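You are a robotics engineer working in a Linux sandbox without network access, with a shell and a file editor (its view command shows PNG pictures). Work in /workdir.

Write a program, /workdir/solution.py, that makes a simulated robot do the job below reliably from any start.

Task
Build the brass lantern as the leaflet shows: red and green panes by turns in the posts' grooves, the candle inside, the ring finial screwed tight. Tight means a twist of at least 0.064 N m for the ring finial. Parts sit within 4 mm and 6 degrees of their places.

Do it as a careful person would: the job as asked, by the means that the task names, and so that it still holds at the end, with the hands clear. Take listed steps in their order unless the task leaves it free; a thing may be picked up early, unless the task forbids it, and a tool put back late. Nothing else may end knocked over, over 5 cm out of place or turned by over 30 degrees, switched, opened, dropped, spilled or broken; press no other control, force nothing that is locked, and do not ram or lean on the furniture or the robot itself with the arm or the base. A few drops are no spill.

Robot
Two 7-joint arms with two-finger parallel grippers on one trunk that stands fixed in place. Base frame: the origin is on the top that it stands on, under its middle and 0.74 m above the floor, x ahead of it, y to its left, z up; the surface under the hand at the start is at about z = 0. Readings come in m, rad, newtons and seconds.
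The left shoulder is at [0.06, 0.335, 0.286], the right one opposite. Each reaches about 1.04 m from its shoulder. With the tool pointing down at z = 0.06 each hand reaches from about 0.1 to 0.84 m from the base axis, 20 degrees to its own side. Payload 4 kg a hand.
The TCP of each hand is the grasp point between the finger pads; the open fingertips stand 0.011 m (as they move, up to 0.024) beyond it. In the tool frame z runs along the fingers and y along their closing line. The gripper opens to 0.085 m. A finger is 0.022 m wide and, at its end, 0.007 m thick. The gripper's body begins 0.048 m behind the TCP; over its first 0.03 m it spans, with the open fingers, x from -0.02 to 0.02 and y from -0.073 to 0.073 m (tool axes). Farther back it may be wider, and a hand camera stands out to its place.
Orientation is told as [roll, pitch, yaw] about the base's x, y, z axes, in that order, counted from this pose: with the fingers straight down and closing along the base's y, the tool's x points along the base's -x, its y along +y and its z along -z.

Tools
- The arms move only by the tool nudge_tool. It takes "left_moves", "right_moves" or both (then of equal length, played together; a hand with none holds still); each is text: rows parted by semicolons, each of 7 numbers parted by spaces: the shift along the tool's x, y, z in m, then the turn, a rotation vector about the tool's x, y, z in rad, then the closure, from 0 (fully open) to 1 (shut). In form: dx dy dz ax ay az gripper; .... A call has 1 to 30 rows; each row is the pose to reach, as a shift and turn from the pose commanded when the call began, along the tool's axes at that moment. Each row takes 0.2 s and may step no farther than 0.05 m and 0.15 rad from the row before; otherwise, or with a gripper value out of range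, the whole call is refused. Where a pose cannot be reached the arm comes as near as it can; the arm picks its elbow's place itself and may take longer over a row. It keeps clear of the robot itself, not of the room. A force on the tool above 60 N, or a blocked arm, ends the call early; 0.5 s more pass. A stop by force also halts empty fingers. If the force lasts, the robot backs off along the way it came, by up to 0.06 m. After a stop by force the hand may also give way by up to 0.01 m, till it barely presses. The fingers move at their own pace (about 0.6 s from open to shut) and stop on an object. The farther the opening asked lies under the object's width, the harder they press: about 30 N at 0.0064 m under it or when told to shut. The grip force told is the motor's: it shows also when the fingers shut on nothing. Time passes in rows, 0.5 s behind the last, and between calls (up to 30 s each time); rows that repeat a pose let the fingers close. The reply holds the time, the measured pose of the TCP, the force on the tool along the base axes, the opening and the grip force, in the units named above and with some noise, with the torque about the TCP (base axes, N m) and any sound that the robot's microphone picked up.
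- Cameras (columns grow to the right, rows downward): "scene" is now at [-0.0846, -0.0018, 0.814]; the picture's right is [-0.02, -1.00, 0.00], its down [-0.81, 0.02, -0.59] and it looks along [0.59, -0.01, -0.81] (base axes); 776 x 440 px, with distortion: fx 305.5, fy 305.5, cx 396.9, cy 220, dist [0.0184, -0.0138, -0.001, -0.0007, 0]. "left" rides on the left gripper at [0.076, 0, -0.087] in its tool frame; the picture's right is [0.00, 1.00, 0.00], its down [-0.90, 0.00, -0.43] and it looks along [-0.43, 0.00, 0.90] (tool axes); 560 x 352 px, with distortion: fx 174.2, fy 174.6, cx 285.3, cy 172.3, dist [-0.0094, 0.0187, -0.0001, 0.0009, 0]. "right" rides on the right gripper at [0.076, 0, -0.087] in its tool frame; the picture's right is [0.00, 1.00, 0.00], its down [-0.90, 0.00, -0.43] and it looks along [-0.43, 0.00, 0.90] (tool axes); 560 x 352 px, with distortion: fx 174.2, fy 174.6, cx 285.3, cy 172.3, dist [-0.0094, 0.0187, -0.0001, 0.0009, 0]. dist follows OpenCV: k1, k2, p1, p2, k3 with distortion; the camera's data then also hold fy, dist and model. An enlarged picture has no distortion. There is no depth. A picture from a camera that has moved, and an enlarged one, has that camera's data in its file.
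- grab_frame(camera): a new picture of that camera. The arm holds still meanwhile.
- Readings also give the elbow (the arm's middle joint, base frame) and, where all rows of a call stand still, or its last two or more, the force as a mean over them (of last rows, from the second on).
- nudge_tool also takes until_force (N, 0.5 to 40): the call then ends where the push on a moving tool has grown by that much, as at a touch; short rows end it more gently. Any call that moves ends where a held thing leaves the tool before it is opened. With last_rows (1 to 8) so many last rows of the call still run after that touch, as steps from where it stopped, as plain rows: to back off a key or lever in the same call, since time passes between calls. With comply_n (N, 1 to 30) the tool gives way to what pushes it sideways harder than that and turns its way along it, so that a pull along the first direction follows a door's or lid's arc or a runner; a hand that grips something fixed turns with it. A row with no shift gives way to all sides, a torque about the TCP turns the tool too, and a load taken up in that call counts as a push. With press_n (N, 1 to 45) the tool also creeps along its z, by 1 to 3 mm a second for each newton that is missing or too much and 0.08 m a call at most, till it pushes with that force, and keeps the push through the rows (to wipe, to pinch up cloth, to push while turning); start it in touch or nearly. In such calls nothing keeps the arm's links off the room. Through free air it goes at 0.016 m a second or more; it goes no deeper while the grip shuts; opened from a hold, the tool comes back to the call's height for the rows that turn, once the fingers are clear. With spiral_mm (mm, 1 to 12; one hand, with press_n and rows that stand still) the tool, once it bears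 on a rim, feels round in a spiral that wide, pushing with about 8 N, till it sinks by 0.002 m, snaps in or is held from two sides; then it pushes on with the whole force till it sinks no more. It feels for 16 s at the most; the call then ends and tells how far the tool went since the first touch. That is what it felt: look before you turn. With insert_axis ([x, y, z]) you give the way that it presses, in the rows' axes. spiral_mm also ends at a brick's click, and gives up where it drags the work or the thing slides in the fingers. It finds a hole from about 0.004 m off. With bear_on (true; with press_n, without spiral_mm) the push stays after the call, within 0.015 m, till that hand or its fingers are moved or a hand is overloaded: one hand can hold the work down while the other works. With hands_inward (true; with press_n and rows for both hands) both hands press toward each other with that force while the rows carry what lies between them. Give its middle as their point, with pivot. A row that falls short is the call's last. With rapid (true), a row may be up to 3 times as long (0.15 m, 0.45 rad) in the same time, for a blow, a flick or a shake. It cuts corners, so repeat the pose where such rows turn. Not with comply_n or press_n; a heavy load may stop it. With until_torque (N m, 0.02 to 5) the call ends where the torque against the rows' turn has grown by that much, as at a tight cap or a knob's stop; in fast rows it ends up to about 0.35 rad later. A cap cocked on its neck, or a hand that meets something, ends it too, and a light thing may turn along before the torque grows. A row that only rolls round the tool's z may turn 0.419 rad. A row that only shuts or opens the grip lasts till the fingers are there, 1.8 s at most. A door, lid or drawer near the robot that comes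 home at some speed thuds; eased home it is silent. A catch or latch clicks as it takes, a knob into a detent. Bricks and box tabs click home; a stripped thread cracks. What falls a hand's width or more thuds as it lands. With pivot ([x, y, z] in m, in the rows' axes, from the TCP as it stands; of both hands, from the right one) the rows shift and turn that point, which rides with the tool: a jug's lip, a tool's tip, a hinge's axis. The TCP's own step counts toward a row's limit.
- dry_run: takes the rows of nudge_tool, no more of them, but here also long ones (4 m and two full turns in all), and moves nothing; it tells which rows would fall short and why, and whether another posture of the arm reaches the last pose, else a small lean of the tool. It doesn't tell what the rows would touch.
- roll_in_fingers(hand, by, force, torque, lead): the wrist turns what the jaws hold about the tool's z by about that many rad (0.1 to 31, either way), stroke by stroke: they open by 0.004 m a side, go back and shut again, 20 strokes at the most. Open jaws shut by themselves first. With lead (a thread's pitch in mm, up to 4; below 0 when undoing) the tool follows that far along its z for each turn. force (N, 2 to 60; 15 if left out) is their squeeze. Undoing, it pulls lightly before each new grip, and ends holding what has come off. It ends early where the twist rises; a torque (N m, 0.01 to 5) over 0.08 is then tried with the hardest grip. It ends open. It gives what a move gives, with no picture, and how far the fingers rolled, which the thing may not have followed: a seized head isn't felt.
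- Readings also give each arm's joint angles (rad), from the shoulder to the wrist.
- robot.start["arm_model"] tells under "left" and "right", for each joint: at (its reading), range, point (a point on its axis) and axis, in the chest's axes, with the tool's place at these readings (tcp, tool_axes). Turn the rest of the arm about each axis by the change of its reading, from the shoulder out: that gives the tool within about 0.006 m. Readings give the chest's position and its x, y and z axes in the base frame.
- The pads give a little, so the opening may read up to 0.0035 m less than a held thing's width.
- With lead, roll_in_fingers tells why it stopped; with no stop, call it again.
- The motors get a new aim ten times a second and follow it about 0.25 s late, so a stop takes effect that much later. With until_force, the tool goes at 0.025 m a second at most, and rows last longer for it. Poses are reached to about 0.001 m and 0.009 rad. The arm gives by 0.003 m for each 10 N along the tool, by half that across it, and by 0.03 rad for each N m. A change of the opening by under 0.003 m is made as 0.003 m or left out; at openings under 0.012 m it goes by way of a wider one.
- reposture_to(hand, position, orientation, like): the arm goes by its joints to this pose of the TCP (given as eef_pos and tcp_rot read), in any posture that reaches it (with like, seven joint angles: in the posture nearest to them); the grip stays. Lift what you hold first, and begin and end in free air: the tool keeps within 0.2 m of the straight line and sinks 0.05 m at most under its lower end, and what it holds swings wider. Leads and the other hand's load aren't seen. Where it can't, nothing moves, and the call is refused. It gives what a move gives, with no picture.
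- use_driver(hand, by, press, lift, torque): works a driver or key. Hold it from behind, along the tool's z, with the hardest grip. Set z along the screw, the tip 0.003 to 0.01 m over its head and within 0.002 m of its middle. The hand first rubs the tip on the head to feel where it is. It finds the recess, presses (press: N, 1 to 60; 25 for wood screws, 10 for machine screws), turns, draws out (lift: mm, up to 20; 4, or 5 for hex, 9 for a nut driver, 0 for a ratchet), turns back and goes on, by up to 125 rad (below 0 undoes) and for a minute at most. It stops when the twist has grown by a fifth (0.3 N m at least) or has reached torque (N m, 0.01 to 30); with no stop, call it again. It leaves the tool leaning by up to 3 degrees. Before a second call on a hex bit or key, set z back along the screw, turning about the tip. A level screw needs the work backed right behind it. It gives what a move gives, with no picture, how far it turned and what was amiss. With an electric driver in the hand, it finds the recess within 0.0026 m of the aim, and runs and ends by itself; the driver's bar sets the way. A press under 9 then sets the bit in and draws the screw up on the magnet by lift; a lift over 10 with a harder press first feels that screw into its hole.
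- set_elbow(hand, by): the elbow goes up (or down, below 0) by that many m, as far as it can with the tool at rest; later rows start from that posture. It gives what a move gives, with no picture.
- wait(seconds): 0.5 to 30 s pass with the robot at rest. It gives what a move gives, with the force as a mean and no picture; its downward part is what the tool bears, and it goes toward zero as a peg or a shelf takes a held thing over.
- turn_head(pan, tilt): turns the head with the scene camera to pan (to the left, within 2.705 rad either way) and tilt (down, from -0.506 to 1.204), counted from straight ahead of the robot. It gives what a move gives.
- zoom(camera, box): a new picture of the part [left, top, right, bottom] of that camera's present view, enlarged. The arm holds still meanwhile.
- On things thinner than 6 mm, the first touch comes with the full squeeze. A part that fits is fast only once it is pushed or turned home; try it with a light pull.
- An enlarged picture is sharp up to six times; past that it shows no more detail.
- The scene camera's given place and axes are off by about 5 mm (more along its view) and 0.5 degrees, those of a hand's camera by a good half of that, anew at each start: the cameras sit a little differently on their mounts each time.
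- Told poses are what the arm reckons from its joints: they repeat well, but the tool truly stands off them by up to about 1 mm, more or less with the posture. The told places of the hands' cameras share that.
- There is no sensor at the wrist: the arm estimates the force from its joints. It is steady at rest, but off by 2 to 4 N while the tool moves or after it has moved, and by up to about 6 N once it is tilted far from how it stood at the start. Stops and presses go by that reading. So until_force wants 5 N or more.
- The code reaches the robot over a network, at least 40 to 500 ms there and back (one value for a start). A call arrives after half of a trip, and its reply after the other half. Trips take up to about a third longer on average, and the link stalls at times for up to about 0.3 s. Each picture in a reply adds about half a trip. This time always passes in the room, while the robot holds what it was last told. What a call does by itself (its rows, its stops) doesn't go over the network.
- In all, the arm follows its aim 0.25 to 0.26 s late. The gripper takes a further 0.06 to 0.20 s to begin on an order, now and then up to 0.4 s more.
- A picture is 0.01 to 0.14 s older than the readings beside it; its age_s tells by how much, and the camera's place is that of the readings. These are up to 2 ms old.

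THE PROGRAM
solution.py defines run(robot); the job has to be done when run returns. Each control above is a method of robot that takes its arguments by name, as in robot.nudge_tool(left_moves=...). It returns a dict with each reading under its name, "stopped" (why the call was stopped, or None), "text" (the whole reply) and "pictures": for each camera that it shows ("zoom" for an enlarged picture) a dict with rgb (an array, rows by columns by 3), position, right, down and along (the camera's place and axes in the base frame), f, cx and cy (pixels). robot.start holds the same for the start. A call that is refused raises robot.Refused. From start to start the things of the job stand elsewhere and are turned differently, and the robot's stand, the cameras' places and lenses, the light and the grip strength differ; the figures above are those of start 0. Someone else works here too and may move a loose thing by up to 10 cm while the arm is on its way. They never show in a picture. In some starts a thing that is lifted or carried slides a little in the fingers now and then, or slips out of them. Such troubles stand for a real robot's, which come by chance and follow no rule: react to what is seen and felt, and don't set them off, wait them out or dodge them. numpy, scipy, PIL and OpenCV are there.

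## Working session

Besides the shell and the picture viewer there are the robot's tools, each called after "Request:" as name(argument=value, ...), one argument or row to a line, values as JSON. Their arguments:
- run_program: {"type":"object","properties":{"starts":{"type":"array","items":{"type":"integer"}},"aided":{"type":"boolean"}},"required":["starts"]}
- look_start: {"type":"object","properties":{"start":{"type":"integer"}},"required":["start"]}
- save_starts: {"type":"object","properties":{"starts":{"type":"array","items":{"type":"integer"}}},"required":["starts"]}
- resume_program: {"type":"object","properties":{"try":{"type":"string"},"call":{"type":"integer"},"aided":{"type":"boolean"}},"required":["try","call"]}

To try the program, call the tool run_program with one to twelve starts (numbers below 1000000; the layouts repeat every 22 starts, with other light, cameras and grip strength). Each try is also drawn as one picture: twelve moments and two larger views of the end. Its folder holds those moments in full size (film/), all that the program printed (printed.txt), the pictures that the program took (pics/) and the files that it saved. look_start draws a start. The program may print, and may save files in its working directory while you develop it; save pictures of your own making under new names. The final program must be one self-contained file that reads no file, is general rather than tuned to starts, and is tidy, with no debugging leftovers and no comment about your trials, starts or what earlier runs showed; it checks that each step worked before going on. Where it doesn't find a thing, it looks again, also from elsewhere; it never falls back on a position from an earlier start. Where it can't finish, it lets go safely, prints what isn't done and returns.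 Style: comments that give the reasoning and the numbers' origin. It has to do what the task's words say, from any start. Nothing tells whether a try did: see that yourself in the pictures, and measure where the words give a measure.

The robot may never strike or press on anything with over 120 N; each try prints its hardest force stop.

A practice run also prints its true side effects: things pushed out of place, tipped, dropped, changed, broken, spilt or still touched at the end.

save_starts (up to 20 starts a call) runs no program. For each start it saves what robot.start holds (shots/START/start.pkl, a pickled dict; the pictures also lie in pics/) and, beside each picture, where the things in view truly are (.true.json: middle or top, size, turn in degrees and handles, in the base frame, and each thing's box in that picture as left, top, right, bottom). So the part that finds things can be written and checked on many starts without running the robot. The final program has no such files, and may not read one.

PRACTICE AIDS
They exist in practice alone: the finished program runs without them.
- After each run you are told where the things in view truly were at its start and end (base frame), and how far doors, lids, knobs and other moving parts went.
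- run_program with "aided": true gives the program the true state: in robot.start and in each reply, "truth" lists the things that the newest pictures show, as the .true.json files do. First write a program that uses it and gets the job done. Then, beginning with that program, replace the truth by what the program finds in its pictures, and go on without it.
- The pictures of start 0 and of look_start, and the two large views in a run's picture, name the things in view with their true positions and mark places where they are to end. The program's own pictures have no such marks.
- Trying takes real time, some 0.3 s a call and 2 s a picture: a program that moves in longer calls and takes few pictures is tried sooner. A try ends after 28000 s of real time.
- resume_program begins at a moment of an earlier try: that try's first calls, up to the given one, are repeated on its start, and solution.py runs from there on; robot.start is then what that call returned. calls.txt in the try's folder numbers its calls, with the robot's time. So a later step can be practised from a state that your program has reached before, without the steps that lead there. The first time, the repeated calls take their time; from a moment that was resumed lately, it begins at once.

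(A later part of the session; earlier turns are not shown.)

```bash
cd /workdir && ls runs | tail -5 && grep -v '   \. \| cal ' runs/018_start3/log.txt | cut -c1-220
```

```text
017_start17
018_start1
018_start17
018_start3
018_start6
[10 22] survey base [(0.83, '[454.  -3.   0.] y0.0 t0.0')]
[22 42] calibrated left 0.66 [-1.8  0.   0.  -0.1 -0.2 34.  -0.1  0.2  1.1 -3.   3.2 -6.6] [452.2  -3.    0. ] y2.0 t0.0
[26 51] survey crown [(0.88, '[589. 380.   4.] y44.0 t0.0')]
[26 51] survey red pane [(0.77, '[583. 197.   8.] y90.0 t0.0'), (0.71, '[442. 197.   8.] y97.5 t0.0'), (0.46, '[619. 212.   8.] y97.5 t0.0'), (0.45, '[370. 500.   8.] y97.5 t0.0')]
[26 51] survey green pane [(0.79, '[478. 197.   8.] y90.0 t0.0'), (0.73, '[547. 197.   8.] y90.0 t0.0'), (0.67, '[514. 197.   8.] y90.0 t0.0')]
[39 73] calibrated right 0.64 [ 0.3  2.8 -0.  -0.1 -0.2  0.6 -1.2 -2.9 -1.3  6.2  9.2 -1.9] [452.3  -0.2  -0. ] y2.0 t0.0
[43 80] survey post [(0.69, '[ 451. -153.    9.] y0.0 t0.0'), (0.68, '[ 454. -207.    9.] y0.0 t0.0'), (0.67, '[ 508. -207.    9.] y0.0 t0.0'), (0.66, '[ 451. -258.    9.] y0.0 t0.0'), (0.57, '[ 511. -156.    9.] y0.0 t0
[43 80] survey roof [(0.65, '[ 553. -402.    4.] y36.0 t0.0')]
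[43 80] survey candle [(0.79, '[ 628. -300.    4.] y0.0 t0.0')]
[43 80] survey cup [(0.81, '[ 676. -402.    4.] y0.0 t0.0'), (0.64, '[ 622. -228.    6.] y-45.0 t20.1')]
[43 80] survey finial [(0.71, '[ 606.7 -240.9   17.9] y156.6 t90.0')]
[45 95] believe finial 0.69 tint 1.0 [ 606.3 -241.5   22.5] y130.6 t89.8 [0.76 0.65 0.  ]
[47 98] believe finial 0.72 tint 1.0 [ 606.3 -241.6   23.3] y130.6 t89.8 [0.76 0.65 0.  ]
[47 98] plan 1.76 True [ 590.  -256.5    8. ] y67.5 t0.0
[48 98]    T ['right hand would fall short: row 28 (row 28: joint 6 at its end (1 is at the shoulder); short by 0.019 m and 0.052 rad; no clear posture reaches the last pose from here; it does with the tool turned by [-0
[48 98] plan 1.82 True [ 560.  -306.5    8. ] y67.5 t0.0
[49 98]    T ['every row is in reach']
[53 107] gripped 0.0275 [ 625.4 -225.5   34.3] y40.5 t155.2
[56 119] set down [ 560.3 -306.2    8.1] y67.4 t0.1
[60 128] believe finial 0.86 tint 0.95 [ 558.6 -304.1    8.8] y45.1 t4.1 [ 0.07 -0.    1.  ]
[62 130] believe finial 0.67 tint 0.96 [ 560.3 -304.     9.6] y44.6 t0.2 [ 0. -0.  1.]
[62 130] STATE cup
[64 133] believe cup 0.88 tint 1.0 [ 676.1 -400.9    0.3] y0.0 t1.8 [0.   0.03 1.  ]
[66 135] believe cup 0.67 tint 0.95 [ 676.4 -400.     0.4] y0.0 t0.3 [-0.  0.  1.]
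[69 140] gripped 0.0299 [ 676.5 -399.6   35.7] y15.1 t179.5
[71 144] held 0.6 [-0.6 -1.2 -0.5] [-0.   0.1  0. ]
[71 144] held 0.6 [-0.6 -1.3 -0.5] [-0.   0.2  0. ]
[71 144] see base 0.62 top [-0.2  0.   0.2] [-0. -0.  0.]
[73 148] put cup False [ 0.7  0.4 -0.1]
[76 150] see cup 0.75 top [0.9 0.6 0.2] [-0.2 -0.3  0. ]
[76 150] STATE candle
[78 154] believe candle 0.84 tint 1.0 [ 626.5 -299.9   11.5] y-0.0 t0.2 [-0. -0.  1.]
[80 156] believe candle 0.84 tint 0.84 [ 625.9 -300.3   10.2] y-0.0 t0.5 [0.01 0.01 1.  ]
[83 161] gripped 0.0207 [ 626.5 -300.6   74.4] y30.0 t179.4
[85 164] held 0.75 [-0.3 -1.3  0.1] [-0.4  0.2 -0. ]
[85 164] held 0.77 [-1.2 -1.3  1.2] [-0.5  0.8  0. ]
[85 164] see cup 0.62 top [-0.2 -0.  -0.2] [ 0.3 -0.2  0. ]
[87 168] put candle False [ 0.3 -1.7 20.6]
[88 172]    T ["right joints allow a turn about the tool's z of: [3.665, -4.014]", 'the right tool went since the first touch: [0.0008, -0.0002, -0.0186]', 'stopped in row 3 (right hand): it sank and bears again, or is h
[89 173] put candle True [ 1.4 -1.7  1.9]
[92 176] see candle 0.83 top [ 0.7 -1.4  1.2] [ 0.  -0.2  0. ]
[92 176] STATE post
[94 179] believe post 0.64 tint 0.97 [ 452.1 -259.1    8.8] y0.1 t0.4 [-0.   -0.01  1.  ]
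[97 183] gripped 0.0156 [ 450.3 -259.6  125.4] y90.3 t179.5
[99 187] held 0.63 [-1.1 -1.  -0.9] [0.1 0.1 0.1]
[99 187] held 0.64 [-1.4 -1.  -0.7] [0.1 0.1 0.4]
[99 187] see base 0.64 top [ 0.2 -0.2  0. ] [ 0. -0. -0.]
[101 191] put post False [ 0.1 -1.6 -0. ]
[104 194] see post 0.78 top [ 0.7 -0.8 -0.6] [ 0.4 -0.4 -0.5]
[104 194] STATE post
[106 197] believe post 0.66 tint 0.96 [ 451.7 -205.7    8.7] y0.2 t0.4 [-0.   -0.01  1.  ]
[109 201] gripped 0.0156 [ 449.7 -206.5  125.7] y90.3 t179.7
[111 205] held 0.59 [-0.9 -1.  -0.6] [-0.1  0.2  0.1]
[111 205] held 0.64 [-2.3 -1.   1.1] [-0.   0.9  0.4]
[111 205] see base 0.61 top [ 0.1  0.1 -0.1] [ 0.  -0.  -0.1]
[113 210] put post False [-0.9 -1.1  0.2]
[116 213] see post 0.71 top [-0.7 -1.  -0.9] [ 0.4 -0.4 -0. ]
[116 213] STATE post
[118 219] believe post 0.63 tint 0.96 [ 450.6 -153.2    8.7] y0.6 t0.2 [ 0. -0.  1.]
[121 223] gripped 0.0156 [ 449.6 -153.6  126.4] y-89.4 t179.6
[123 228] held 0.52 [ 0.6 -1.1  0.8] [-0.1  0.  -0.2]
[123 228] held 0.54 [-0.6 -1.1  2.4] [-0.2  0.6 -0.4]
[123 228] see base 0.62 top [0.  0.2 0. ] [-0.  -0.   0.1]
[125 233] put post False [ 0.7 -0.8 -0.3]
[128 235] see post 0.66 top [ 0.2 -0.8 -0.8] [-0.1 -0.3  0.2]
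[128 235] STATE post
[130 238] believe post 0.68 tint 0.95 [ 506.5 -258.6    8.8] y0.5 t0.5 [-0.   -0.01  1.  ]
[133 243] gripped 0.0156 [ 505.5 -259.5  125.9] y90.5 t179.6
[135 246] held 0.55 [-1.  -1.  -0.6] [0.1 0.  0.2]
[135 246] held 0.57 [-2.1 -1.   0.6] [0.1 0.3 0.4]
[135 246] see base 0.59 top [-0.1 -0.4 -0.1] [-0.  -0.   0.1]
[137 251] put post False [ 0.4 -0.7  0.4]
[140 253] see post 0.64 top [-0.8  0.4 -0.8] [ 0.1 -0.5 -0.3]
[140 253] STATE post
[142 257] believe post 0.63 tint 0.99 [ 506.1 -206.1    8.7] y0.6 t0.2 [ 0. -0.  1.]
[145 262] gripped 0.0156 [ 505.2 -206.7  126.2] y-89.6 t179.9
[147 268] held 0.63 [ 0.5 -1.1  0.6] [-0.2  0.  -0.2]
[147 268] held 0.65 [-0.4 -1.1  1.7] [-0.2  0.4 -0.4]
[147 268] see base 0.62 top [0.  0.9 0.1] [-0. -0.  0.]
[149 273] put post False [-0.2 -1.7 -0.5]
[152 275] see post 0.67 top [ 1.3 -0.9 -0.9] [-0.2 -0.5  0.3]
[152 275] STATE post
[154 278] believe post 0.71 tint 0.98 [ 504.8 -153.7    8.7] y0.2 t0.4 [ 0.   -0.01  1.  ]
[157 282] gripped 0.0156 [ 502.9 -154.1  125.8] y90.2 t179.7
[159 287] held 0.55 [-0.7 -1.  -0.4] [-0.   0.1  0.2]
[159 287] held 0.58 [-1.8 -1.   0.8] [0.  0.6 0.5]
[159 287] see base 0.6 top [-0.  -0.6  0. ] [ 0.  -0.  -0.1]
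[161 292] put post False [ 0.6 -1.   0. ]
[164 294] see post 0.71 top [ 0.1  1.1 -0.6] [-0.  -0.6 -0.3]
[164 294] STATE red pane
[167 302] believe red pane 0.82 tint 0.99 [444.7 197.8   8.9] y90.6 t0.3 [ 0. -0.  1.]
[170 306] gripped 0.0031 [445.5 197.6 113.9] y-89.6 t179.7
[172 308] held 0.45 [-0.6  0.4 -0.2] [-0.1 -0.3 -0.2]
[172 308] held 0.73 [4.1 0.4 3.1] [-0.3 -1.  -0.4]
[172 308] see post 0.5 top [-0.3  1.  -0.4] [-0.3 -0.2  0.5]
[172 308] see post 0.58 top [-1.2  1.1 -0.3] [0.2 0.2 2.6]
[174 311] put red pane False [  0.    0.4 106.9]
[176 312] held 0.76 [0.1 0.  0.1] [ 0.1  0.  -0.2]
[176 312] held 0.78 [0.1 0.1 0.1] [ 0.   0.  -0.4]
[176 312] see post 0.53 top [ 0.1 -0.4 -0.3] [ 0.1  0.1 -1.3]
[176 312] see post 0.61 top [ 0.2 -0.6 -0.2] [ 0.4 -0.1 -1.7]
[178 315] put red pane False [  0.3   0.6 106.8]
[180 316] held 0.73 [-0.   0.   0.1] [ 0.2 -0.1 -0. ]
[180 316] held 0.73 [-0.   0.1  0.1] [ 0.1 -0.1 -0.3]
[180 316] see post 0.53 top [-0.   0.2 -0.4] [-0.   0.3 -0.8]
[180 316] see post 0.6 top [-0.   0.2 -0.3] [ 0.5  0.  -0. ]
[182 324] put red pane False [0.3 0.8 6.2]
[185 326] see red pane 0.91 top [ 2.4 -1.3  2. ] [ 0.5 -2.  -0. ]
[185 326] STATE green pane
[187 329] believe green pane 0.82 tint 0.67 [480.3 198.2   9. ] y90.7 t0.2 [-0. -0.  1.]
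[190 333] gripped 0.0031 [479.6 197.4 113.8] y-89.2 t179.7
[192 337] held 0.71 [-1.2  0.4 -0.4] [ 0.  -0.3 -0.3]
[192 337] held 0.76 [ 3.   0.4 -3.6] [-0.1 -2.7 -0.5]
[192 337] see post 0.53 top [-0.7 -0.4 -0.4] [-0.4 -0.7 -0.7]
[192 337] see post 0.59 top [-0.3  0.1 -0.1] [0.4 0.2 1.2]
[194 345] put green pane False [1.3 1.8 1.2]
[197 348] see green pane 0.82 top [1.5 0.7 1.4] [-0.4 -1.3  0.3]
[197 348] STATE red pane
[199 352] believe red pane 0.84 tint 0.93 [585.2 198.7   9.2] y90.5 t0.2 [-0. -0.  1.]
[202 356] gripped 0.0031 [585.1 198.1 114.5] y-89.5 t179.6
[204 359] held 0.38 [-0.   0.3  0. ] [-0.1 -0.  -0.2]
[204 359] held 0.73 [-0.4  0.3  6.7] [-0.1  1.2 -0.2]
[204 359] see post 0.58 top [ 1.5  0.6 -0.2] [ 0.2  0.1 -2.8]
[204 359] see post 0.61 top [ 0.3  1.3 -0.2] [ 0.1 -0.3  0.2]
[206 362] put red pane False [ -0.9   0.6 103. ]
[208 363] held 0.83 [-0.1 -0.1  0.2] [-0.1 -0.  -0. ]
[208 363] held 0.83 [-0.2 -0.1  0.4] [-0.1 -0.  -0.1]
[208 363] see post 0.59 top [-0.3 -0.1 -0.3] [-0.3 -0.  -1.4]
[208 363] see post 0.64 top [-0.4 -0.1 -0.2] [-0.8 -0.1  0.3]
[210 371] put red pane False [-0.7  0.8  1.7]
[213 373] see red pane 0.76 top [0.2 0.2 2.7] [ 0.1 -1.6 -0. ]
[213 373] STATE green pane
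[215 376] believe green pane 0.75 tint 0.6 [513.9 194.6   8.1] y90.8 t0.7 [0.01 0.01 1.  ]
[218 380] gripped 0.0031 [514.8 195.9 112.6] y-89.3 t179.6
[220 383] held 0.59 [-0.7 -0.   0.2] [-0.1 -0.9 -0. ]
[220 383] held 0.8 [-2.5 -0.  -0.4] [-0.  -6.9 -0. ]
[220 383] see post 0.56 top [-0.6  0.6 -0.1] [-0.5  0.2  1.9]
[220 383] see post 0.52 top [ 0.3 -0.1 -0.3] [-0.9 -0.1  0.9]
[222 386] put green pane False [  0.3   0.6 101.5]
[224 387] held 0.68 [ 1.2 -0.  -1.1] [-0.   1.1 -0.1]
[224 387] held 0.8 [ 4.4 -0.  -4.8] [-0.   3.9 -0.1]
[224 387] see post 0.62 top [-2.   7.6  0.1] [ 1.9  0.4 -8.7]
[224 387] see post 0.62 top [-0.2 -0.1 -0.3] [-0.1 -0.2  0. ]
[226 390] put green pane False [ -0.1   1.  110.1]
[228 391] held 0.73 [-0.2  0.   0.2] [-0.   0.1  0. ]
[228 391] held 0.76 [-6.5  0.   6.4] [-0.  -5.5  0. ]
[228 391] see post 0.48 top [ 0.4  1.3 -0.3] [-0.1  0.  -2.4]
[228 391] see post 0.64 top [ 0.3  0.1 -0.2] [-0.1 -0.1  0.1]
[230 394] put green pane False [  0.4   0.3 109.7]
[230 394] TROUBLE the green pane does not go into its seat
[232 400] set down [513.9 195.3  27.6] y90.7 t0.4
[236 405] see base 0.54 top [-0.4 -0.6 -0. ] [0.  0.  0.1]
[236 405] see cup 0.61 top [-0.4 -0.4 -0.6] [-0.  -0.1 -0. ]
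[236 405] see candle 0.84 top [ 0.  -0.   1.3] [ 0.   0.2 -0. ]
[236 405] see post 0.64 top [ 1.2  0.7 -0.3] [0.2 0.3 0.5]
[236 405] see post 0.73 top [0.8 0.1 0.1] [0.  0.2 2. ]
[236 405] see post 0.68 top [-0.6  0.3 -0.2] [-0.  -0.2  1.1]
[236 405] see post 0.66 top [ 0.6 -0.1 -0.4] [ 0.  -0.1  0.2]
[236 405] see post 0.57 top [ 1.1 -9.5 -0.2] [-2.6 -0.6  1.7]
[236 405] see post 0.61 top [-0.4 -0.8 -0.5] [0.6 0.  1.1]
[236 405] see red pane 0.7 top [-2.8  2.3  0.1] [0.9 0.9 0.2]
[236 405] see green pane 0.61 top [-1.1 -0.4  0. ] [1.5 0.3 0.2]
[236 405] see red pane 0.63 top [-0.2 -1.7  0. ] [ 0.2 -0.4 -0.5]
[236 405] see green pane 0.49 top [-0.7  3.2  1.3] [ 0.3 -0.6 -0.3]
[238 407] see green pane 0.48 top [1.6 0.  4. ] [ 0.3  2.7 -1. ]
[238 407] STATE red pane
[240 411] believe red pane 0.8 tint 0.9 [620.4 199.    9.4] y90.6 t0.3 [-0. -0.  1.]
[243 415] gripped 0.0031 [619.8 198.7 114.1] y-89.6 t179.7
[245 419] held 0.68 [-0.3  0.3 -0.1] [-0.1 -0.2 -0.3]
[245 419] held 0.69 [-0.3  0.3 -0.2] [-0.2 -0.3 -0.5]
[245 419] see post 0.63 top [-1.   1.2 -0.5] [-0.3  0.5 -3.6]
[245 419] see post 0.44 top [-0.6  0.7 -0.4] [ 0.1 -0.2  1.1]
[247 422] put red pane False [  1.3   1.1 101.8]
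[249 423] held 0.59 [-0.1  0.1  0.1] [ 0.1 -0.1 -0.2]
[249 423] held 0.68 [-0.3  0.1  1.8] [ 0.  -7.1 -0.2]
[249 423] see post 0.6 top [ 0.1 -0.3 -0.1] [-0.1 -0.  -1. ]
[249 423] see post 0.42 top [ 0.1  0.  -0.4] [ 0.2 -0.2  0.4]
[251 427] put red pane False [  1.1  -0.1 100.7]
[253 428] held 0.48 [-0.   0.1  0. ] [-0.3  0.1 -0.4]
[253 428] held 0.69 [-0.1  0.1 -1.7] [-0.2  7.1 -0.5]
[253 428] see post 0.5 top [ 0.   0.3 -0.3] [-0.3 -0.   0.5]
[253 428] see post 0.54 top [ 0.3  0.1 -0.4] [ 0.4 -0.4 -0. ]
[255 436] put red pane False [-0.2 -0.3  7.2]
[258 438] see red pane 0.89 top [ 3.2 -0.3  3.4] [ 0.2 -3.  -0.9]
[258 438] STATE green pane
[260 442] believe green pane 0.46 tint 0.39 [520.8 185.8  27.8] y91.2 t1.2 [0.02 0.   1.  ]
[263 446] gripped 0.0 [522.8 185.6 132.4] y-89.1 t178.7
[264 448] TROUBLE the fingers missed the green pane
[265 448] STATE green pane
[267 450] believe green pane 0.87 tint 0.65 [549.  198.5   8.8] y90.5 t0.4 [-0.   -0.01  1.  ]
[270 455] gripped 0.0031 [549.1 197.6 115.3] y-89.6 t179.8
[272 458] held 0.76 [-0.4  0.3  0.5] [-0.1 -0.4 -0.3]
[272 458] held 0.77 [-0.6  0.3  0.8] [-0.1 -0.4 -0.4]
[272 458] see post 0.56 top [ 0.9 -0.2 -0.2] [-0.4  0.3 -0.3]
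[272 458] see post 0.56 top [ 0.5  0.6 -0.3] [ 0.1  0.2 -0.7]
[274 466] put green pane False [-1.1  1.8  1.6]
[277 469] see green pane 0.89 top [ 0.2 -0.7  1.9] [ 0.4 -1.3 -0.1]
[277 469] STATE crown
[279 473] believe crown 0.72 tint 0.9 [589.7 380.2   6.7] y43.0 t6.0 [0.05 0.09 0.99]
[281 475] believe crown 0.59 tint 0.99 [589.2 380.1   7.9] y43.0 t6.5 [0.06 0.09 0.99]
[284 480] gripped 0.0799 [590.  383.3  36.8] y-17.0 t173.5
[286 483] held 0.61 [ 1.4 -0.1  0.3] [ 0.1 -0.1 -0.1]
[286 483] held 0.63 [ 1.7 -0.1  0.3] [ 0.2 -0.3 -0.1]
[286 483] see post 0.77 top [1.  0.7 0.1] [-0.   0.1 -0.1]
[286 483] see post 0.68 top [ 1.4  0.9 -0.1] [ 0.2  0.4 -0.1]
[286 483] see post 0.75 top [ 1.4 -0.4  0. ] [ 0.6 -0.1  1.2]
[288 488] put crown False [-0.1  0.8 -0.6]
[291 490] see crown 0.66 top [ 0.4 -0.7 -0.7] [-0.   0.1  0.2]
[291 490] STATE roof
[294 497] believe roof 0.08 tint 0.38 [ 543.4 -430.6    6.8] y47.7 t3.7 [0.06 0.01 1.  ]
[294 497] TROUBLE the roof is not where it was seen
[295 499] STATE roof
[299 503] survey roof [(0.76, '[ 541. -482.    4.] y36.0 t0.0')]
[301 507] believe roof 0.51 tint 0.95 [ 538.  -482.9   -2.5] y35.2 t0.4 [ 0. -0.  1.]
[303 509] believe roof 0.6 tint 0.98 [ 538.4 -482.9    0.8] y35.2 t0.3 [-0.01 -0.    1.  ]
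[306 514] gripped 0.0231 [ 538.2 -482.9   84. ] y34.9 t179.4
[308 518] held 0.6 [-0.6 -1.1  0.3] [-0.2 -0.  -0.2]
[308 518] held 0.65 [-1.5 -1.2  1.5] [-0.5  1.  -0.3]
[308 518] see crown 0.69 top [-0.6 -0.1  0.3] [ 0.2 -0.5  0.1]
[310 522] put roof False [-0.1 -1.4  0.7]
[313 525] see roof 0.51 top [ 0.1 -1.2  0.8] [ 0.1 -0.2 -0.1]
[313 525] STATE finial
[315 529] believe finial 0.81 tint 0.83 [ 558.9 -303.3    9.2] y67.5 t1.7 [-0.03 -0.01  1.  ]
[317 531] believe finial 0.66 tint 0.96 [ 558.3 -303.9    8.7] y67.5 t0.5 [-0.    0.01  1.  ]
[320 537] gripped 0.0279 [ 558.6 -303.    43.5] y22.5 t179.4
[322 541] held 0.39 [ 1.4 -0.5  1.3] [-0. -0. -0.]
[322 541] held 0.53 [-0.4 -1.1  4.2] [-0.  -0.1 -0. ]
[322 541] see roof 0.54 top [ 0.3 -0.1  0.3] [-0.2  0.1 -0.1]
[324 544] put finial False [ 0.8 -0.1  6.5]
[324 544] STATE screw
[325 594]    T ['fingers rolled: 12.566', 'strokes: 5']
[327 654]    T ['fingers rolled: 12.566', 'strokes: 5']
[329 714]    T ['fingers rolled: 12.566', 'strokes: 5']
[331 734]    T ['fingers rolled: 0.035', 'strokes: 2', 'stopped: the twist at the wrist rose to the torque asked for']
[335 737] see finial 0.67 top [1.2 2.  0.6] [ 0.4  0.3 -0. ]
[336 741] end real 3081 cpu 54
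```

View /workdir/runs/018_start3/film.png

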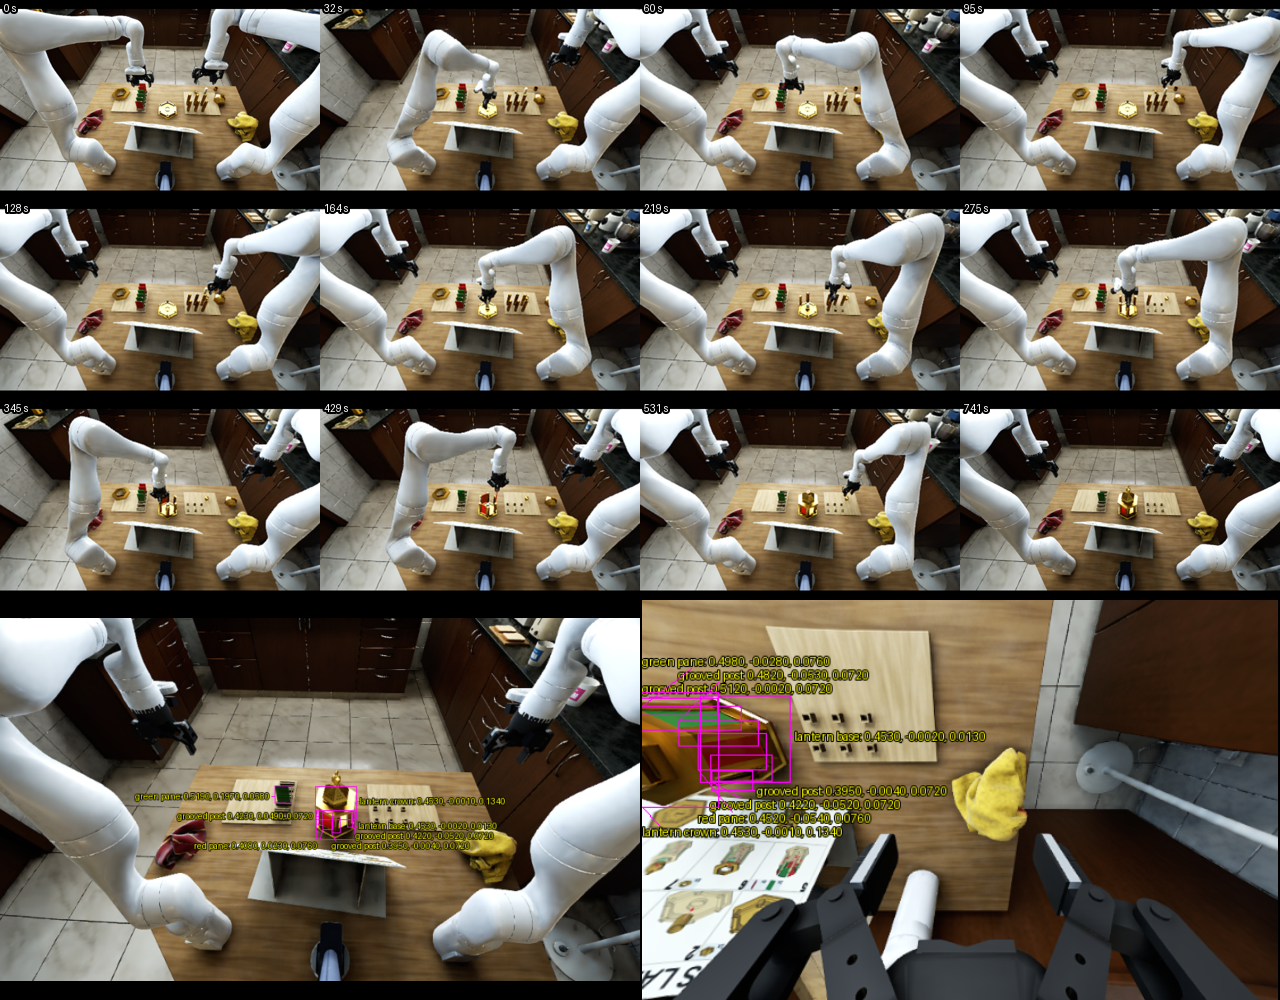

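```bash
cd /workdir && grep -v '   \. \| cal ' runs/018_start17/log.txt | cut -c1-200 | awk '/STATE post/{p=1} p' | grep -v "see base\|held 0.[4-9].*post" | head -210 | cut -c1-130
```

```text
[88 173] STATE post
[90 177] believe post 0.58 tint 0.93 [ 452.  -307.7    8.7] y-0.4 t0.2 [-0. -0.  1.]
[93 182] gripped 0.0155 [ 450.9 -307.8  126.4] y89.9 t179.7
[95 186] held 0.59 [-0.6 -0.2 -0.4] [-0.   0.1  0.2]
[95 186] held 0.6 [-1.1 -0.2  0.2] [-0.   0.3  0.3]
[97 191] put post False [ 1.6 -0.5  0.8]
[100 194] see post 0.73 top [-0.  -1.2 -0.8] [ 0.2 -0.3 -0.1]
[100 194] STATE post
[102 197] believe post 0.55 tint 0.85 [ 451.3 -360.9    8.7] y-0.0 t0.3 [ 0.   -0.01  1.  ]
[105 204] gripped 0.0155 [ 449.7 -361.3  125.5] y89.9 t179.3
[107 207] held 0.48 [-0.6 -0.4 -0.4] [-0.   0.2  0. ]
[107 207] held 0.5 [-1.9 -0.3  1.1] [-0.   0.8  0. ]
[109 212] put post False [ 1.8 -0.7  0.2]
[112 214] see post 0.67 top [-0.4 -0.9 -1. ] [ 0.2 -0.4  0.1]
[112 214] STATE post
[114 218] believe post 0.23 tint 0.79 [ 447.7 -252.4    9.1] y-92.7 t0.4 [ 0. -0.  1.]
[114 218] TROUBLE the post is not where it was seen
[115 220] STATE post
[117 223] believe post 0.6 tint 0.98 [ 505.2 -360.5    8.6] y0.2 t0.1 [-0. -0.  1.]
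[120 228] gripped 0.0155 [ 503.9 -360.   125.8] y-90.2 t179.7
[122 233] held 0.53 [-0.2 -0.4  0.2] [ 0.  -0.1 -0.4]
[122 233] held 0.55 [-1.3 -0.4  1.5] [-0.   0.2 -0.9]
[124 238] put post False [ 0.4  0.2 -0.2]
[127 240] see post 0.6 top [-0.5 -1.  -0.7] [-0.  -0.5  0.4]
[127 240] STATE post
[129 244] believe post 0.66 tint 0.97 [ 502.9 -307.5    8.6] y-0.6 t0.4 [-0.   -0.01  1.  ]
[132 249] gripped 0.0155 [ 501.6 -308.8  126. ] y89.6 t179.7
[134 253] held 0.57 [ 0.3 -0.4  0.3] [0.3 0.1 0.1]
[134 253] held 0.58 [-0.2 -0.4  1.1] [0.4 0.5 0.2]
[136 258] put post False [ 0.5 -0.2  0.2]
[139 262] see post 0.64 top [-1.   0.2 -0.8] [ 0.1 -0.3 -0.1]
[139 262] STATE post
[141 266] believe post 0.62 tint 0.96 [ 500.8 -253.9    8.6] y0.7 t0.1 [ 0. -0.  1.]
[144 271] gripped 0.0155 [ 499.3 -253.9  126.1] y-89.5 t179.6
[146 279] held 0.52 [-0.2 -0.5  0.2] [ 0.  -0.  -0.5]
[146 279] held 0.56 [-1.5 -0.5  1.8] [-0.   0.4 -0.9]
[148 284] put post False [ 0.9 -0.7 -0.1]
[151 287] see post 0.61 top [ 1.  -1.1 -0.7] [-0.1 -0.4  0.4]
[151 287] STATE post
[155 293] survey post [(0.54, '[ 439.  -253.1    9. ] y140.0 t0.0'), (0.43, '[ 327.  -228.6   10.3] y-105.0 t90.0')]
[157 301] believe post 0.25 tint 0.84 [ 440.6 -250.3    9. ] y143.2 t0.2 [ 0. -0.  1.]
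[157 301] TROUBLE the post is not where it was seen
[158 303] STATE post
[162 308] survey post [(0.48, '[ 322.  -252.5   10.3] y90.0 t90.0'), (0.45, '[ 442.  -255.5    9. ] y0.0 t0.0')]
[164 314] believe post 0.23 tint 0.38 [ 458.5 -252.1    8. ] y103.2 t82.7 [-0.99  0.05  0.13]
[164 314] TROUBLE the post is not where it was seen
[165 317] STATE post
[169 322] survey post [(0.43, '[ 442.  -253.9    9. ] y20.0 t0.0')]
[171 331] believe post 0.65 tint 0.94 [ 442.6 -254.8    8.7] y0.6 t0.3 [-0.   -0.01  1.  ]
[174 338] gripped 0.0155 [ 441.5 -256.8  125.4] y90.4 t179.8
[176 343] held 0.52 [ 0.  -0.3  0. ] [0.1 0.2 0.3]
[176 343] held 0.54 [-0.7 -0.3  1. ] [0.2 0.8 0.5]
[178 348] put post False [ 1.3  1.5 -0.3]
[181 351] see post 0.6 top [ 0.1  0.9 -0.7] [-0.1 -0.4 -0.3]
[181 351] STATE red pane
[184 360] believe red pane 0.81 tint 0.99 [440.2 106.2   9.3] y86.4 t0.1 [ 0. -0.  1.]
[187 364] gripped 0.0032 [440.2 106.4 114.8] y-93.6 t179.6
[189 367] held 0.63 [ 0.7 -0.3  0.8] [-0.1  0.   0.1]
[189 367] held 0.73 [ 5.5 -0.4 -2.9] [-0.  -2.6  0.2]
[189 367] see post 0.49 top [-0.1  0.6 -0.4] [-0.2  0.  -0.4]
[189 367] see post 0.46 top [-0.9  0.8 -0.5] [0.2 0.1 0.2]
[191 371] put red pane False [  0.3  -0.7 106.6]
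[193 372] held 0.74 [-0.2 -0.1  0. ] [0.  0.1 0. ]
[193 372] held 0.74 [-0.2 -0.1  0.1] [0.  0.1 0.1]
[193 372] see post 0.51 top [-0.2  0.1 -0.4] [-0.1 -0.2  0.7]
[193 372] see post 0.47 top [ 0.1  0.  -0.4] [ 0.6 -0.  -0.3]
[195 376] put red pane False [ -0.8  -1.1 106.8]
[197 377] held 0.75 [-0. -0.  0.] [-0.1  0.   0.1]
[197 377] held 0.75 [-0.1 -0.   0.1] [-0.2  0.   0. ]
[197 377] see post 0.52 top [-0.1 -0.  -0.4] [ 0.   0.  -0.3]
[197 377] see post 0.51 top [-0.3  0.3 -0.4] [ 0.3 -0.1  0.6]
[199 380] put red pane False [  0.3  -1.1 106.3]
[199 380] TROUBLE the red pane does not go into its seat
[201 386] set down [440.3 106.8  27.7] y86.1 t0.3
[205 392] see cup 0.65 top [-0.1 -0.1 -0.4] [ 0.1 -0.1  0. ]
[205 392] see candle 0.85 top [-0.1 -0.2  1.1] [ 0.1  0.1 -0. ]
[205 392] see post 0.65 top [ 0.5  0.1 -0.6] [0.5 0.2 0.2]
[205 392] see post 0.68 top [ 0.7 -0.  -0.2] [0.3 0.6 0.1]
[205 392] see post 0.63 top [ 0.2  0.7 -0.2] [-0.4 -0.2 -2.7]
[205 392] see post 0.64 top [ 0.3  0.  -0.4] [ 0.1 -0.2  0.3]
[205 392] see post 0.59 top [-0.9  1.  -0.5] [0.2 0.  0.9]
[205 392] see post 0.56 top [-0.  -0.6 -0.8] [-0.5 -0.3  0.8]
[205 392] see red pane 0.63 top [-5.   2.2 -0.2] [-0.3  1.2 -0.5]
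[207 394] see red pane 0.44 top [ 2.7 -0.8 -0.5] [-1.7 -0.7 -0.4]
[209 397] see red pane 0.42 top [ 1.5 -4.7  0.7] [-0.7  1.2  0.1]
[211 402] see red pane 0.48 top [2.1 1.5 0.2] [2.2 0.1 2.5]
[211 402] STATE green pane
[213 405] believe green pane 0.85 tint 0.78 [474.9 104.1   9.1] y86.3 t0.2 [ 0. -0.  1.]
[216 410] gripped 0.0032 [474.6 104.5 114. ] y-93.6 t179.9
[218 414] held 0.8 [ 1.3 -0.5  0.1] [-0.2 -0.3  0.2]
[218 414] held 0.82 [ 1.7 -0.5 -0.4] [-0.3 -0.4  0.2]
[218 414] see post 0.5 top [-0.6 -0.9 -0.4] [-0.  -0.4 -0.7]
[218 414] see post 0.56 top [-0.3 -0.  -0.2] [0.8 0.5 5. ]
[220 423] put green pane False [-0.4 -0.3  1. ]
[223 426] see green pane 0.83 top [0.4 0.1 1.4] [-0.4 -0.9  0.6]
[223 426] STATE red pane
[225 430] believe red pane 0.47 tint 0.65 [429.2  99.9  27.7] y92.6 t0.5 [ 0.01 -0.01  1.  ]
[228 435] gripped 0.0 [429.5  99.  132.6] y-87.7 t179.4
[229 436] TROUBLE the fingers missed the red pane
[230 437] STATE red pane
[232 440] believe red pane 0.88 tint 0.92 [580.4  97.6   9.2] y86.2 t0.3 [-0. -0.  1.]
[235 444] gripped 0.0032 [579.5  98.2 113.7] y-93.9 t179.7
[237 447] held 0.74 [ 1.3 -0.5 -0.7] [-0.3 -0.2  0. ]
[237 447] held 0.8 [ 1.7 -0.5 -1.3] [-0.4 -0.3 -0. ]
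[237 447] see post 0.6 top [ 0.6 -0.4 -0.2] [-0.5 -0.3 -5.4]
[237 447] see post 0.67 top [ 0.3 -0.1 -0.1] [-0.1 -0.2 -0.6]
[239 456] put red pane False [-1.1 -1.   1.7]
[242 459] see red pane 0.8 top [ 0.3 -0.2  2.6] [-0.1 -1.5  0.1]
[242 459] STATE green pane
[244 462] believe green pane 0.86 tint 0.78 [509.8 102.    9.3] y86.5 t0.3 [ 0. -0.  1.]
[247 466] gripped 0.0032 [509.5 102.3 114. ] y-93.3 t179.6
[249 469] held 0.64 [ 0.9 -0.7  0.2] [-0.   0.1  0.2]
[249 469] held 0.82 [ 2.5 -0.8 -0.3] [ 0.  -4.9  0.3]
[249 469] see post 0.57 top [-0.2  0.7 -0.1] [-0.1  0.4 -1.8]
[249 469] see post 0.5 top [ 0.2  0.3 -0.2] [-0.3 -0.2 -1. ]
[251 473] put green pane False [  0.   -0.9 103.4]
[253 474] held 0.67 [ 0. -0.  0.] [-0.   0.  -0.1]
[253 474] held 0.84 [ 1.7 -0.  -1.8] [-0.1  1.8 -0.1]
[253 474] see post 0.59 top [-0.2  0.2 -0.3] [-0.1 -0.2 -0.7]
[253 474] see post 0.6 top [-0.1 -0.1 -0.1] [ 0.1 -0.1  0.9]
[255 483] put green pane False [-0.5 -0.8  4.4]
[258 485] see green pane 0.92 top [ 0.9 -2.7  2.1] [ 0.1 -2.1 -1. ]
[258 485] STATE red pane
[260 490] believe red pane 0.83 tint 0.94 [615.3  95.4   9.2] y86.4 t0.3 [-0. -0.  1.]
[263 495] gripped 0.0032 [614.9  95.2 113.6] y-93.6 t179.7
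[265 499] held 0.73 [ 0.7 -0.8 -0.3] [-0.  -0.1  0.1]
[265 499] held 0.76 [ 1.  -0.8 -0.7] [-0.  -0.2  0.1]
[265 499] see post 0.62 top [-1.3 -0.3 -0.2] [-0.1  0.2 -2.4]
[265 499] see post 0.45 top [-0.2  0.3 -0.3] [-0.1 -0.1  1.2]
[267 503] put red pane False [ -0.6   0.3 102.1]
[269 504] held 0.75 [ 0.1  0.1 -0. ] [-0.2 -0.   0.1]
[269 504] held 0.74 [ 0.2  0.1 -0.1] [-0.3 -0.   0.1]
[269 504] see post 0.54 top [-0.3  0.1 -0.4] [ 0.1 -0.3  2.4]
[269 504] see post 0.43 top [-0.3 -0.2 -0.4] [ 0.1 -0.1 -0.1]
[271 513] put red pane False [-0.5  0.3  8. ]
[274 515] see red pane 0.89 top [3.5 0.5 3.6] [ 0.4 -3.2  0.3]
[274 515] STATE green pane
[277 525] believe green pane 0.76 tint 0.62 [543.1 105.    8.1] y86.5 t1.0 [ 0.   -0.02  1.  ]
[280 530] gripped 0.0032 [543.4 104.2 112.6] y86.6 t179.1
[282 533] held 0.49 [-1.2 -0.4 -0.6] [ 0.1  0.  -0.1]
[282 533] held 0.73 [ 0.2 -0.5 -5.2] [ 0.  -3.2 -0.1]
[282 533] see post 0.51 top [ 0.4 -0.4 -0.4] [-0.8  0.4 -2. ]
[282 533] see post 0.41 top [-0.4 -0.2 -0.3] [ 0.  -0.2  2.3]
[284 537] put green pane False [  0.5  -0.2 106.3]
[286 538] held 0.77 [ 0.  -0.1 -0. ] [ 0.  -0.1  0.1]
[286 538] held 0.77 [ 0.  -0.1 -0. ] [ 0.  -0.1  0.1]
[286 538] see post 0.5 top [-0.3 -0.2 -0.4] [ 0.1 -0.3 -0.7]
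[286 538] see post 0.48 top [-0.1  0.1 -0.3] [ 0.  -0.1 -1.2]
[288 541] put green pane False [  0.8  -1.2 106.8]
[290 543] held 0.75 [ 0. -0.  0.] [ 0.  -0.1  0. ]
[290 543] held 0.74 [ 0. -0. -0.] [ 0.1 -0.1  0.1]
[290 543] see post 0.49 top [-0.1 -0.5 -0.3] [ 0.  -0.1 -0.3]
[290 543] see post 0.46 top [-0.  -0.5 -0.2] [ 0.  -0.2 -0.7]
[292 546] put green pane False [  1.4   0.4 106.2]
[292 546] TROUBLE the green pane does not go into its seat
[294 552] set down [541.5 104.4  28.3] y86.5 t1.1
[302 562] survey base [(0.42, '[493. -93.   0.] y0.0 t0.0')]
[302 562] STATE green pane
[304 569] believe green pane 0.33 tint 0.25 [542.1  96.2  28.4] y87.6 t0.7 [-0.   -0.01  1.  ]
[304 569] TROUBLE the green pane is not where it was seen
[305 570] STATE green pane
[310 579] survey green pane [(0.7, '[644.7  95.6   5.5] y84.0 t90.0')]
[312 583] believe green pane 0.92 tint 1.0 [645.6  97.6  22.4] y86.3 t89.1 [-1.    0.06  0.02]
[314 586] believe green pane 0.88 tint 1.0 [645.5  97.7  23.5] y86.3 t89.9 [-1.    0.07  0.  ]
[315 586]    T ['every row is in reach']
[319 595] gripped 0.05 [610.6 100.5  42.5] y-3.5 t179.2
[322 605] believe green pane 0.72 tint 0.86 [469.6 -78.1 220. ] y179.8 t0.8 [-0.01  0.01  1.  ]
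[324 609] believe green pane 0.62 tint 0.79 [470.2 -80.  214.1] y179.1 t1.4 [-0.02 -0.    1.  ]
[327 613] gripped 0.0032 [467.7 -80.1 318.5] y-0.8 t178.7
[332 626] held 0.61 [-0.3 -0.5  0.2] [ 0.  -0.4 -0.2]
[332 626] held 0.77 [ 6.1 -0.6 -4.9] [-0.  -3.9 -0. ]
[332 626] see post 0.67 top [-5.5 -3.3  0.2] [ 1.   1.1 -1.4]
[332 626] see post 0.36 top [-3.9 -5.1 -0.3] [ 1.5 -1.6  0.5]
[334 630] put green pane False [  0.4   0.3 105.2]
[336 631] held 0.76 [ 0.3 -0.1 -0.3] [ 0.1 -0.   0.1]
[336 631] held 0.76 [ 0.4 -0.1 -0.5] [ 0.3 -0.1  0.2]
[336 631] see post 0.6 top [-1.  -0.1 -0.4] [-0.2  0.1 -2.3]
[336 631] see post 0.48 top [-3.8 -4.6 -0.2] [ 1.5 -1.2 -2.2]
[338 635] put green pane False [  1.1  -0.5 107.4]
[340 636] held 0.77 [ 0.1 -0.  -0.1] [ 0.1 -0.1  0.1]
[340 636] held 0.78 [ 0.1 -0.1 -0.2] [ 0.3 -0.1  0.3]
[340 636] see post 0.48 top [-0.6 -0.2 -0. ] [ 0.9 -1.  -2.7]
[340 636] see post 0.48 top [-0.1  0.1 -0.2] [ 0.3 -0.2 -0.7]
[342 640] put green pane False [  1.2  -0.4 107.2]
[342 640] TROUBLE the green pane does not go into its seat
[344 651] set down [544.8 103.8  14.4] y86.3 t1.1
[352 663] survey base [(0.42, '[493. -93.   0.] y0.0 t0.0')]
[353 672] end real 2269 cpu 70
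```

```bash
cd /workdir && cat dev/sh.py; sed -n 1,60p dev/lib.py
```

```text
# montage of a run's pictures by call number:  sh.py run cols scale calls...
import sys,pickle,cv2,numpy as np,glob
d=glob.glob(f'/workdir/runs/{sys.argv[1]}')[0]; S=pickle.load(open(d+'/shots.pkl','rb')); cols=int(sys.argv[2]); k=float(sys.argv[3])
want=[]; raw='raw' in sys.argv
for a in sys.argv[4:]:
    if a=='raw': continue
    a=a.split('-'); want+=range(int(a[0]),int(a[-1])+1)
ims=[]
for p in S:
    if want and p['call'] not in want: continue
    i=cv2.resize(p['rgb'][...,::-1],None,fx=k,fy=k,interpolation=cv2.INTER_AREA if k<1 else cv2.INTER_CUBIC)
    for j,(n,T,uv) in enumerate([] if raw else p['marks']):
        for q in (uv+.5)*k-.5: cv2.circle(i,tuple(np.round(q*16).astype(int)),6,[(255,60,0),(255,0,255),(255,255,0)][j%3],-1,cv2.LINE_AA,4)
    cv2.putText(i,str(p['call']),(3,14),0,0.5,(255,255,0),1); ims.append(i)
h=max(i.shape[0] for i in ims); w=max(i.shape[1] for i in ims)
ims=[cv2.copyMakeBorder(i,0,h-i.shape[0],0,w-i.shape[1],0) for i in ims]
while len(ims)%cols: ims.append(np.zeros_like(ims[0]))
cv2.imwrite('/workdir/view/a.png',np.vstack([np.hstack(ims[i:i+cols]) for i in range(0,len(ims),cols)]))
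import pickle,time,sys,glob,os
for _f in ('a_head','b_shapes','c_vision'): exec(compile(open(f'/workdir/dev/src/{_f}.py').read(),_f,'exec'))
np.set_printoptions(precision=4,suppress=True,linewidth=200)
def overlay(view,items,k=1,im=None):
    im=cv2.resize(view.rgb,None,fx=k,fy=k,interpolation=cv2.INTER_CUBIC)
    for shape,T in items:
        idx,P,n=view.edges(shape,inv(view.T)@T)
        for p in (view.pixels(P)+0.5)*k-0.5: cv2.circle(im,tuple(np.round(p*16).astype(int)),8,(0,60,255),-1,cv2.LINE_AA,4)
    return im
def save(ims,cols=1,f='/workdir/view/a.png',k=1):
    ims=[cv2.resize(i,None,fx=k,fy=k,interpolation=cv2.INTER_AREA) for i in ims]
    h=max(i.shape[0] for i in ims); w=max(i.shape[1] for i in ims)
    ims=[cv2.copyMakeBorder(i,0,h-i.shape[0],0,w-i.shape[1],0) for i in ims]
    while len(ims)%cols: ims.append(np.zeros_like(ims[0]))
    cv2.imwrite(f,np.vstack([np.hstack(ims[i:i+cols]) for i in range(0,len(ims),cols)])[...,::-1])
def ray(v,u,w): return unit(v.T[:3,:3]@np.r_[(np.array([u,w])-v.centre)/v.f,1])
def onz(v,u,w,z):
    d=ray(v,u,w); return v.T[:3,3]+d*(z-v.T[2,3])/d[2]
def tri(obs):
    A=np.zeros((3,3)); b=np.zeros(3)
    for c,u,v in obs:
        d=ray(c,u,v); M=np.eye(3)-np.outer(d,d); A+=M; b+=M@c.T[:3,3]
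    return np.linalg.solve(A,b)
def show(T): return '%s yaw %.1f tilt %.1f'%((T[:3,3]*1000).round(1),np.degrees(yaw_of(T)),np.degrees(tilt_of(T)))
```

```bash
cd /workdir && python3 dev/sh.py '018_start17' 2 1.0 189 193 218 249 && python3 -c "
import cv2; print(cv2.imread('view/a.png').shape)"
```

```text
(700, 1120, 3)
```

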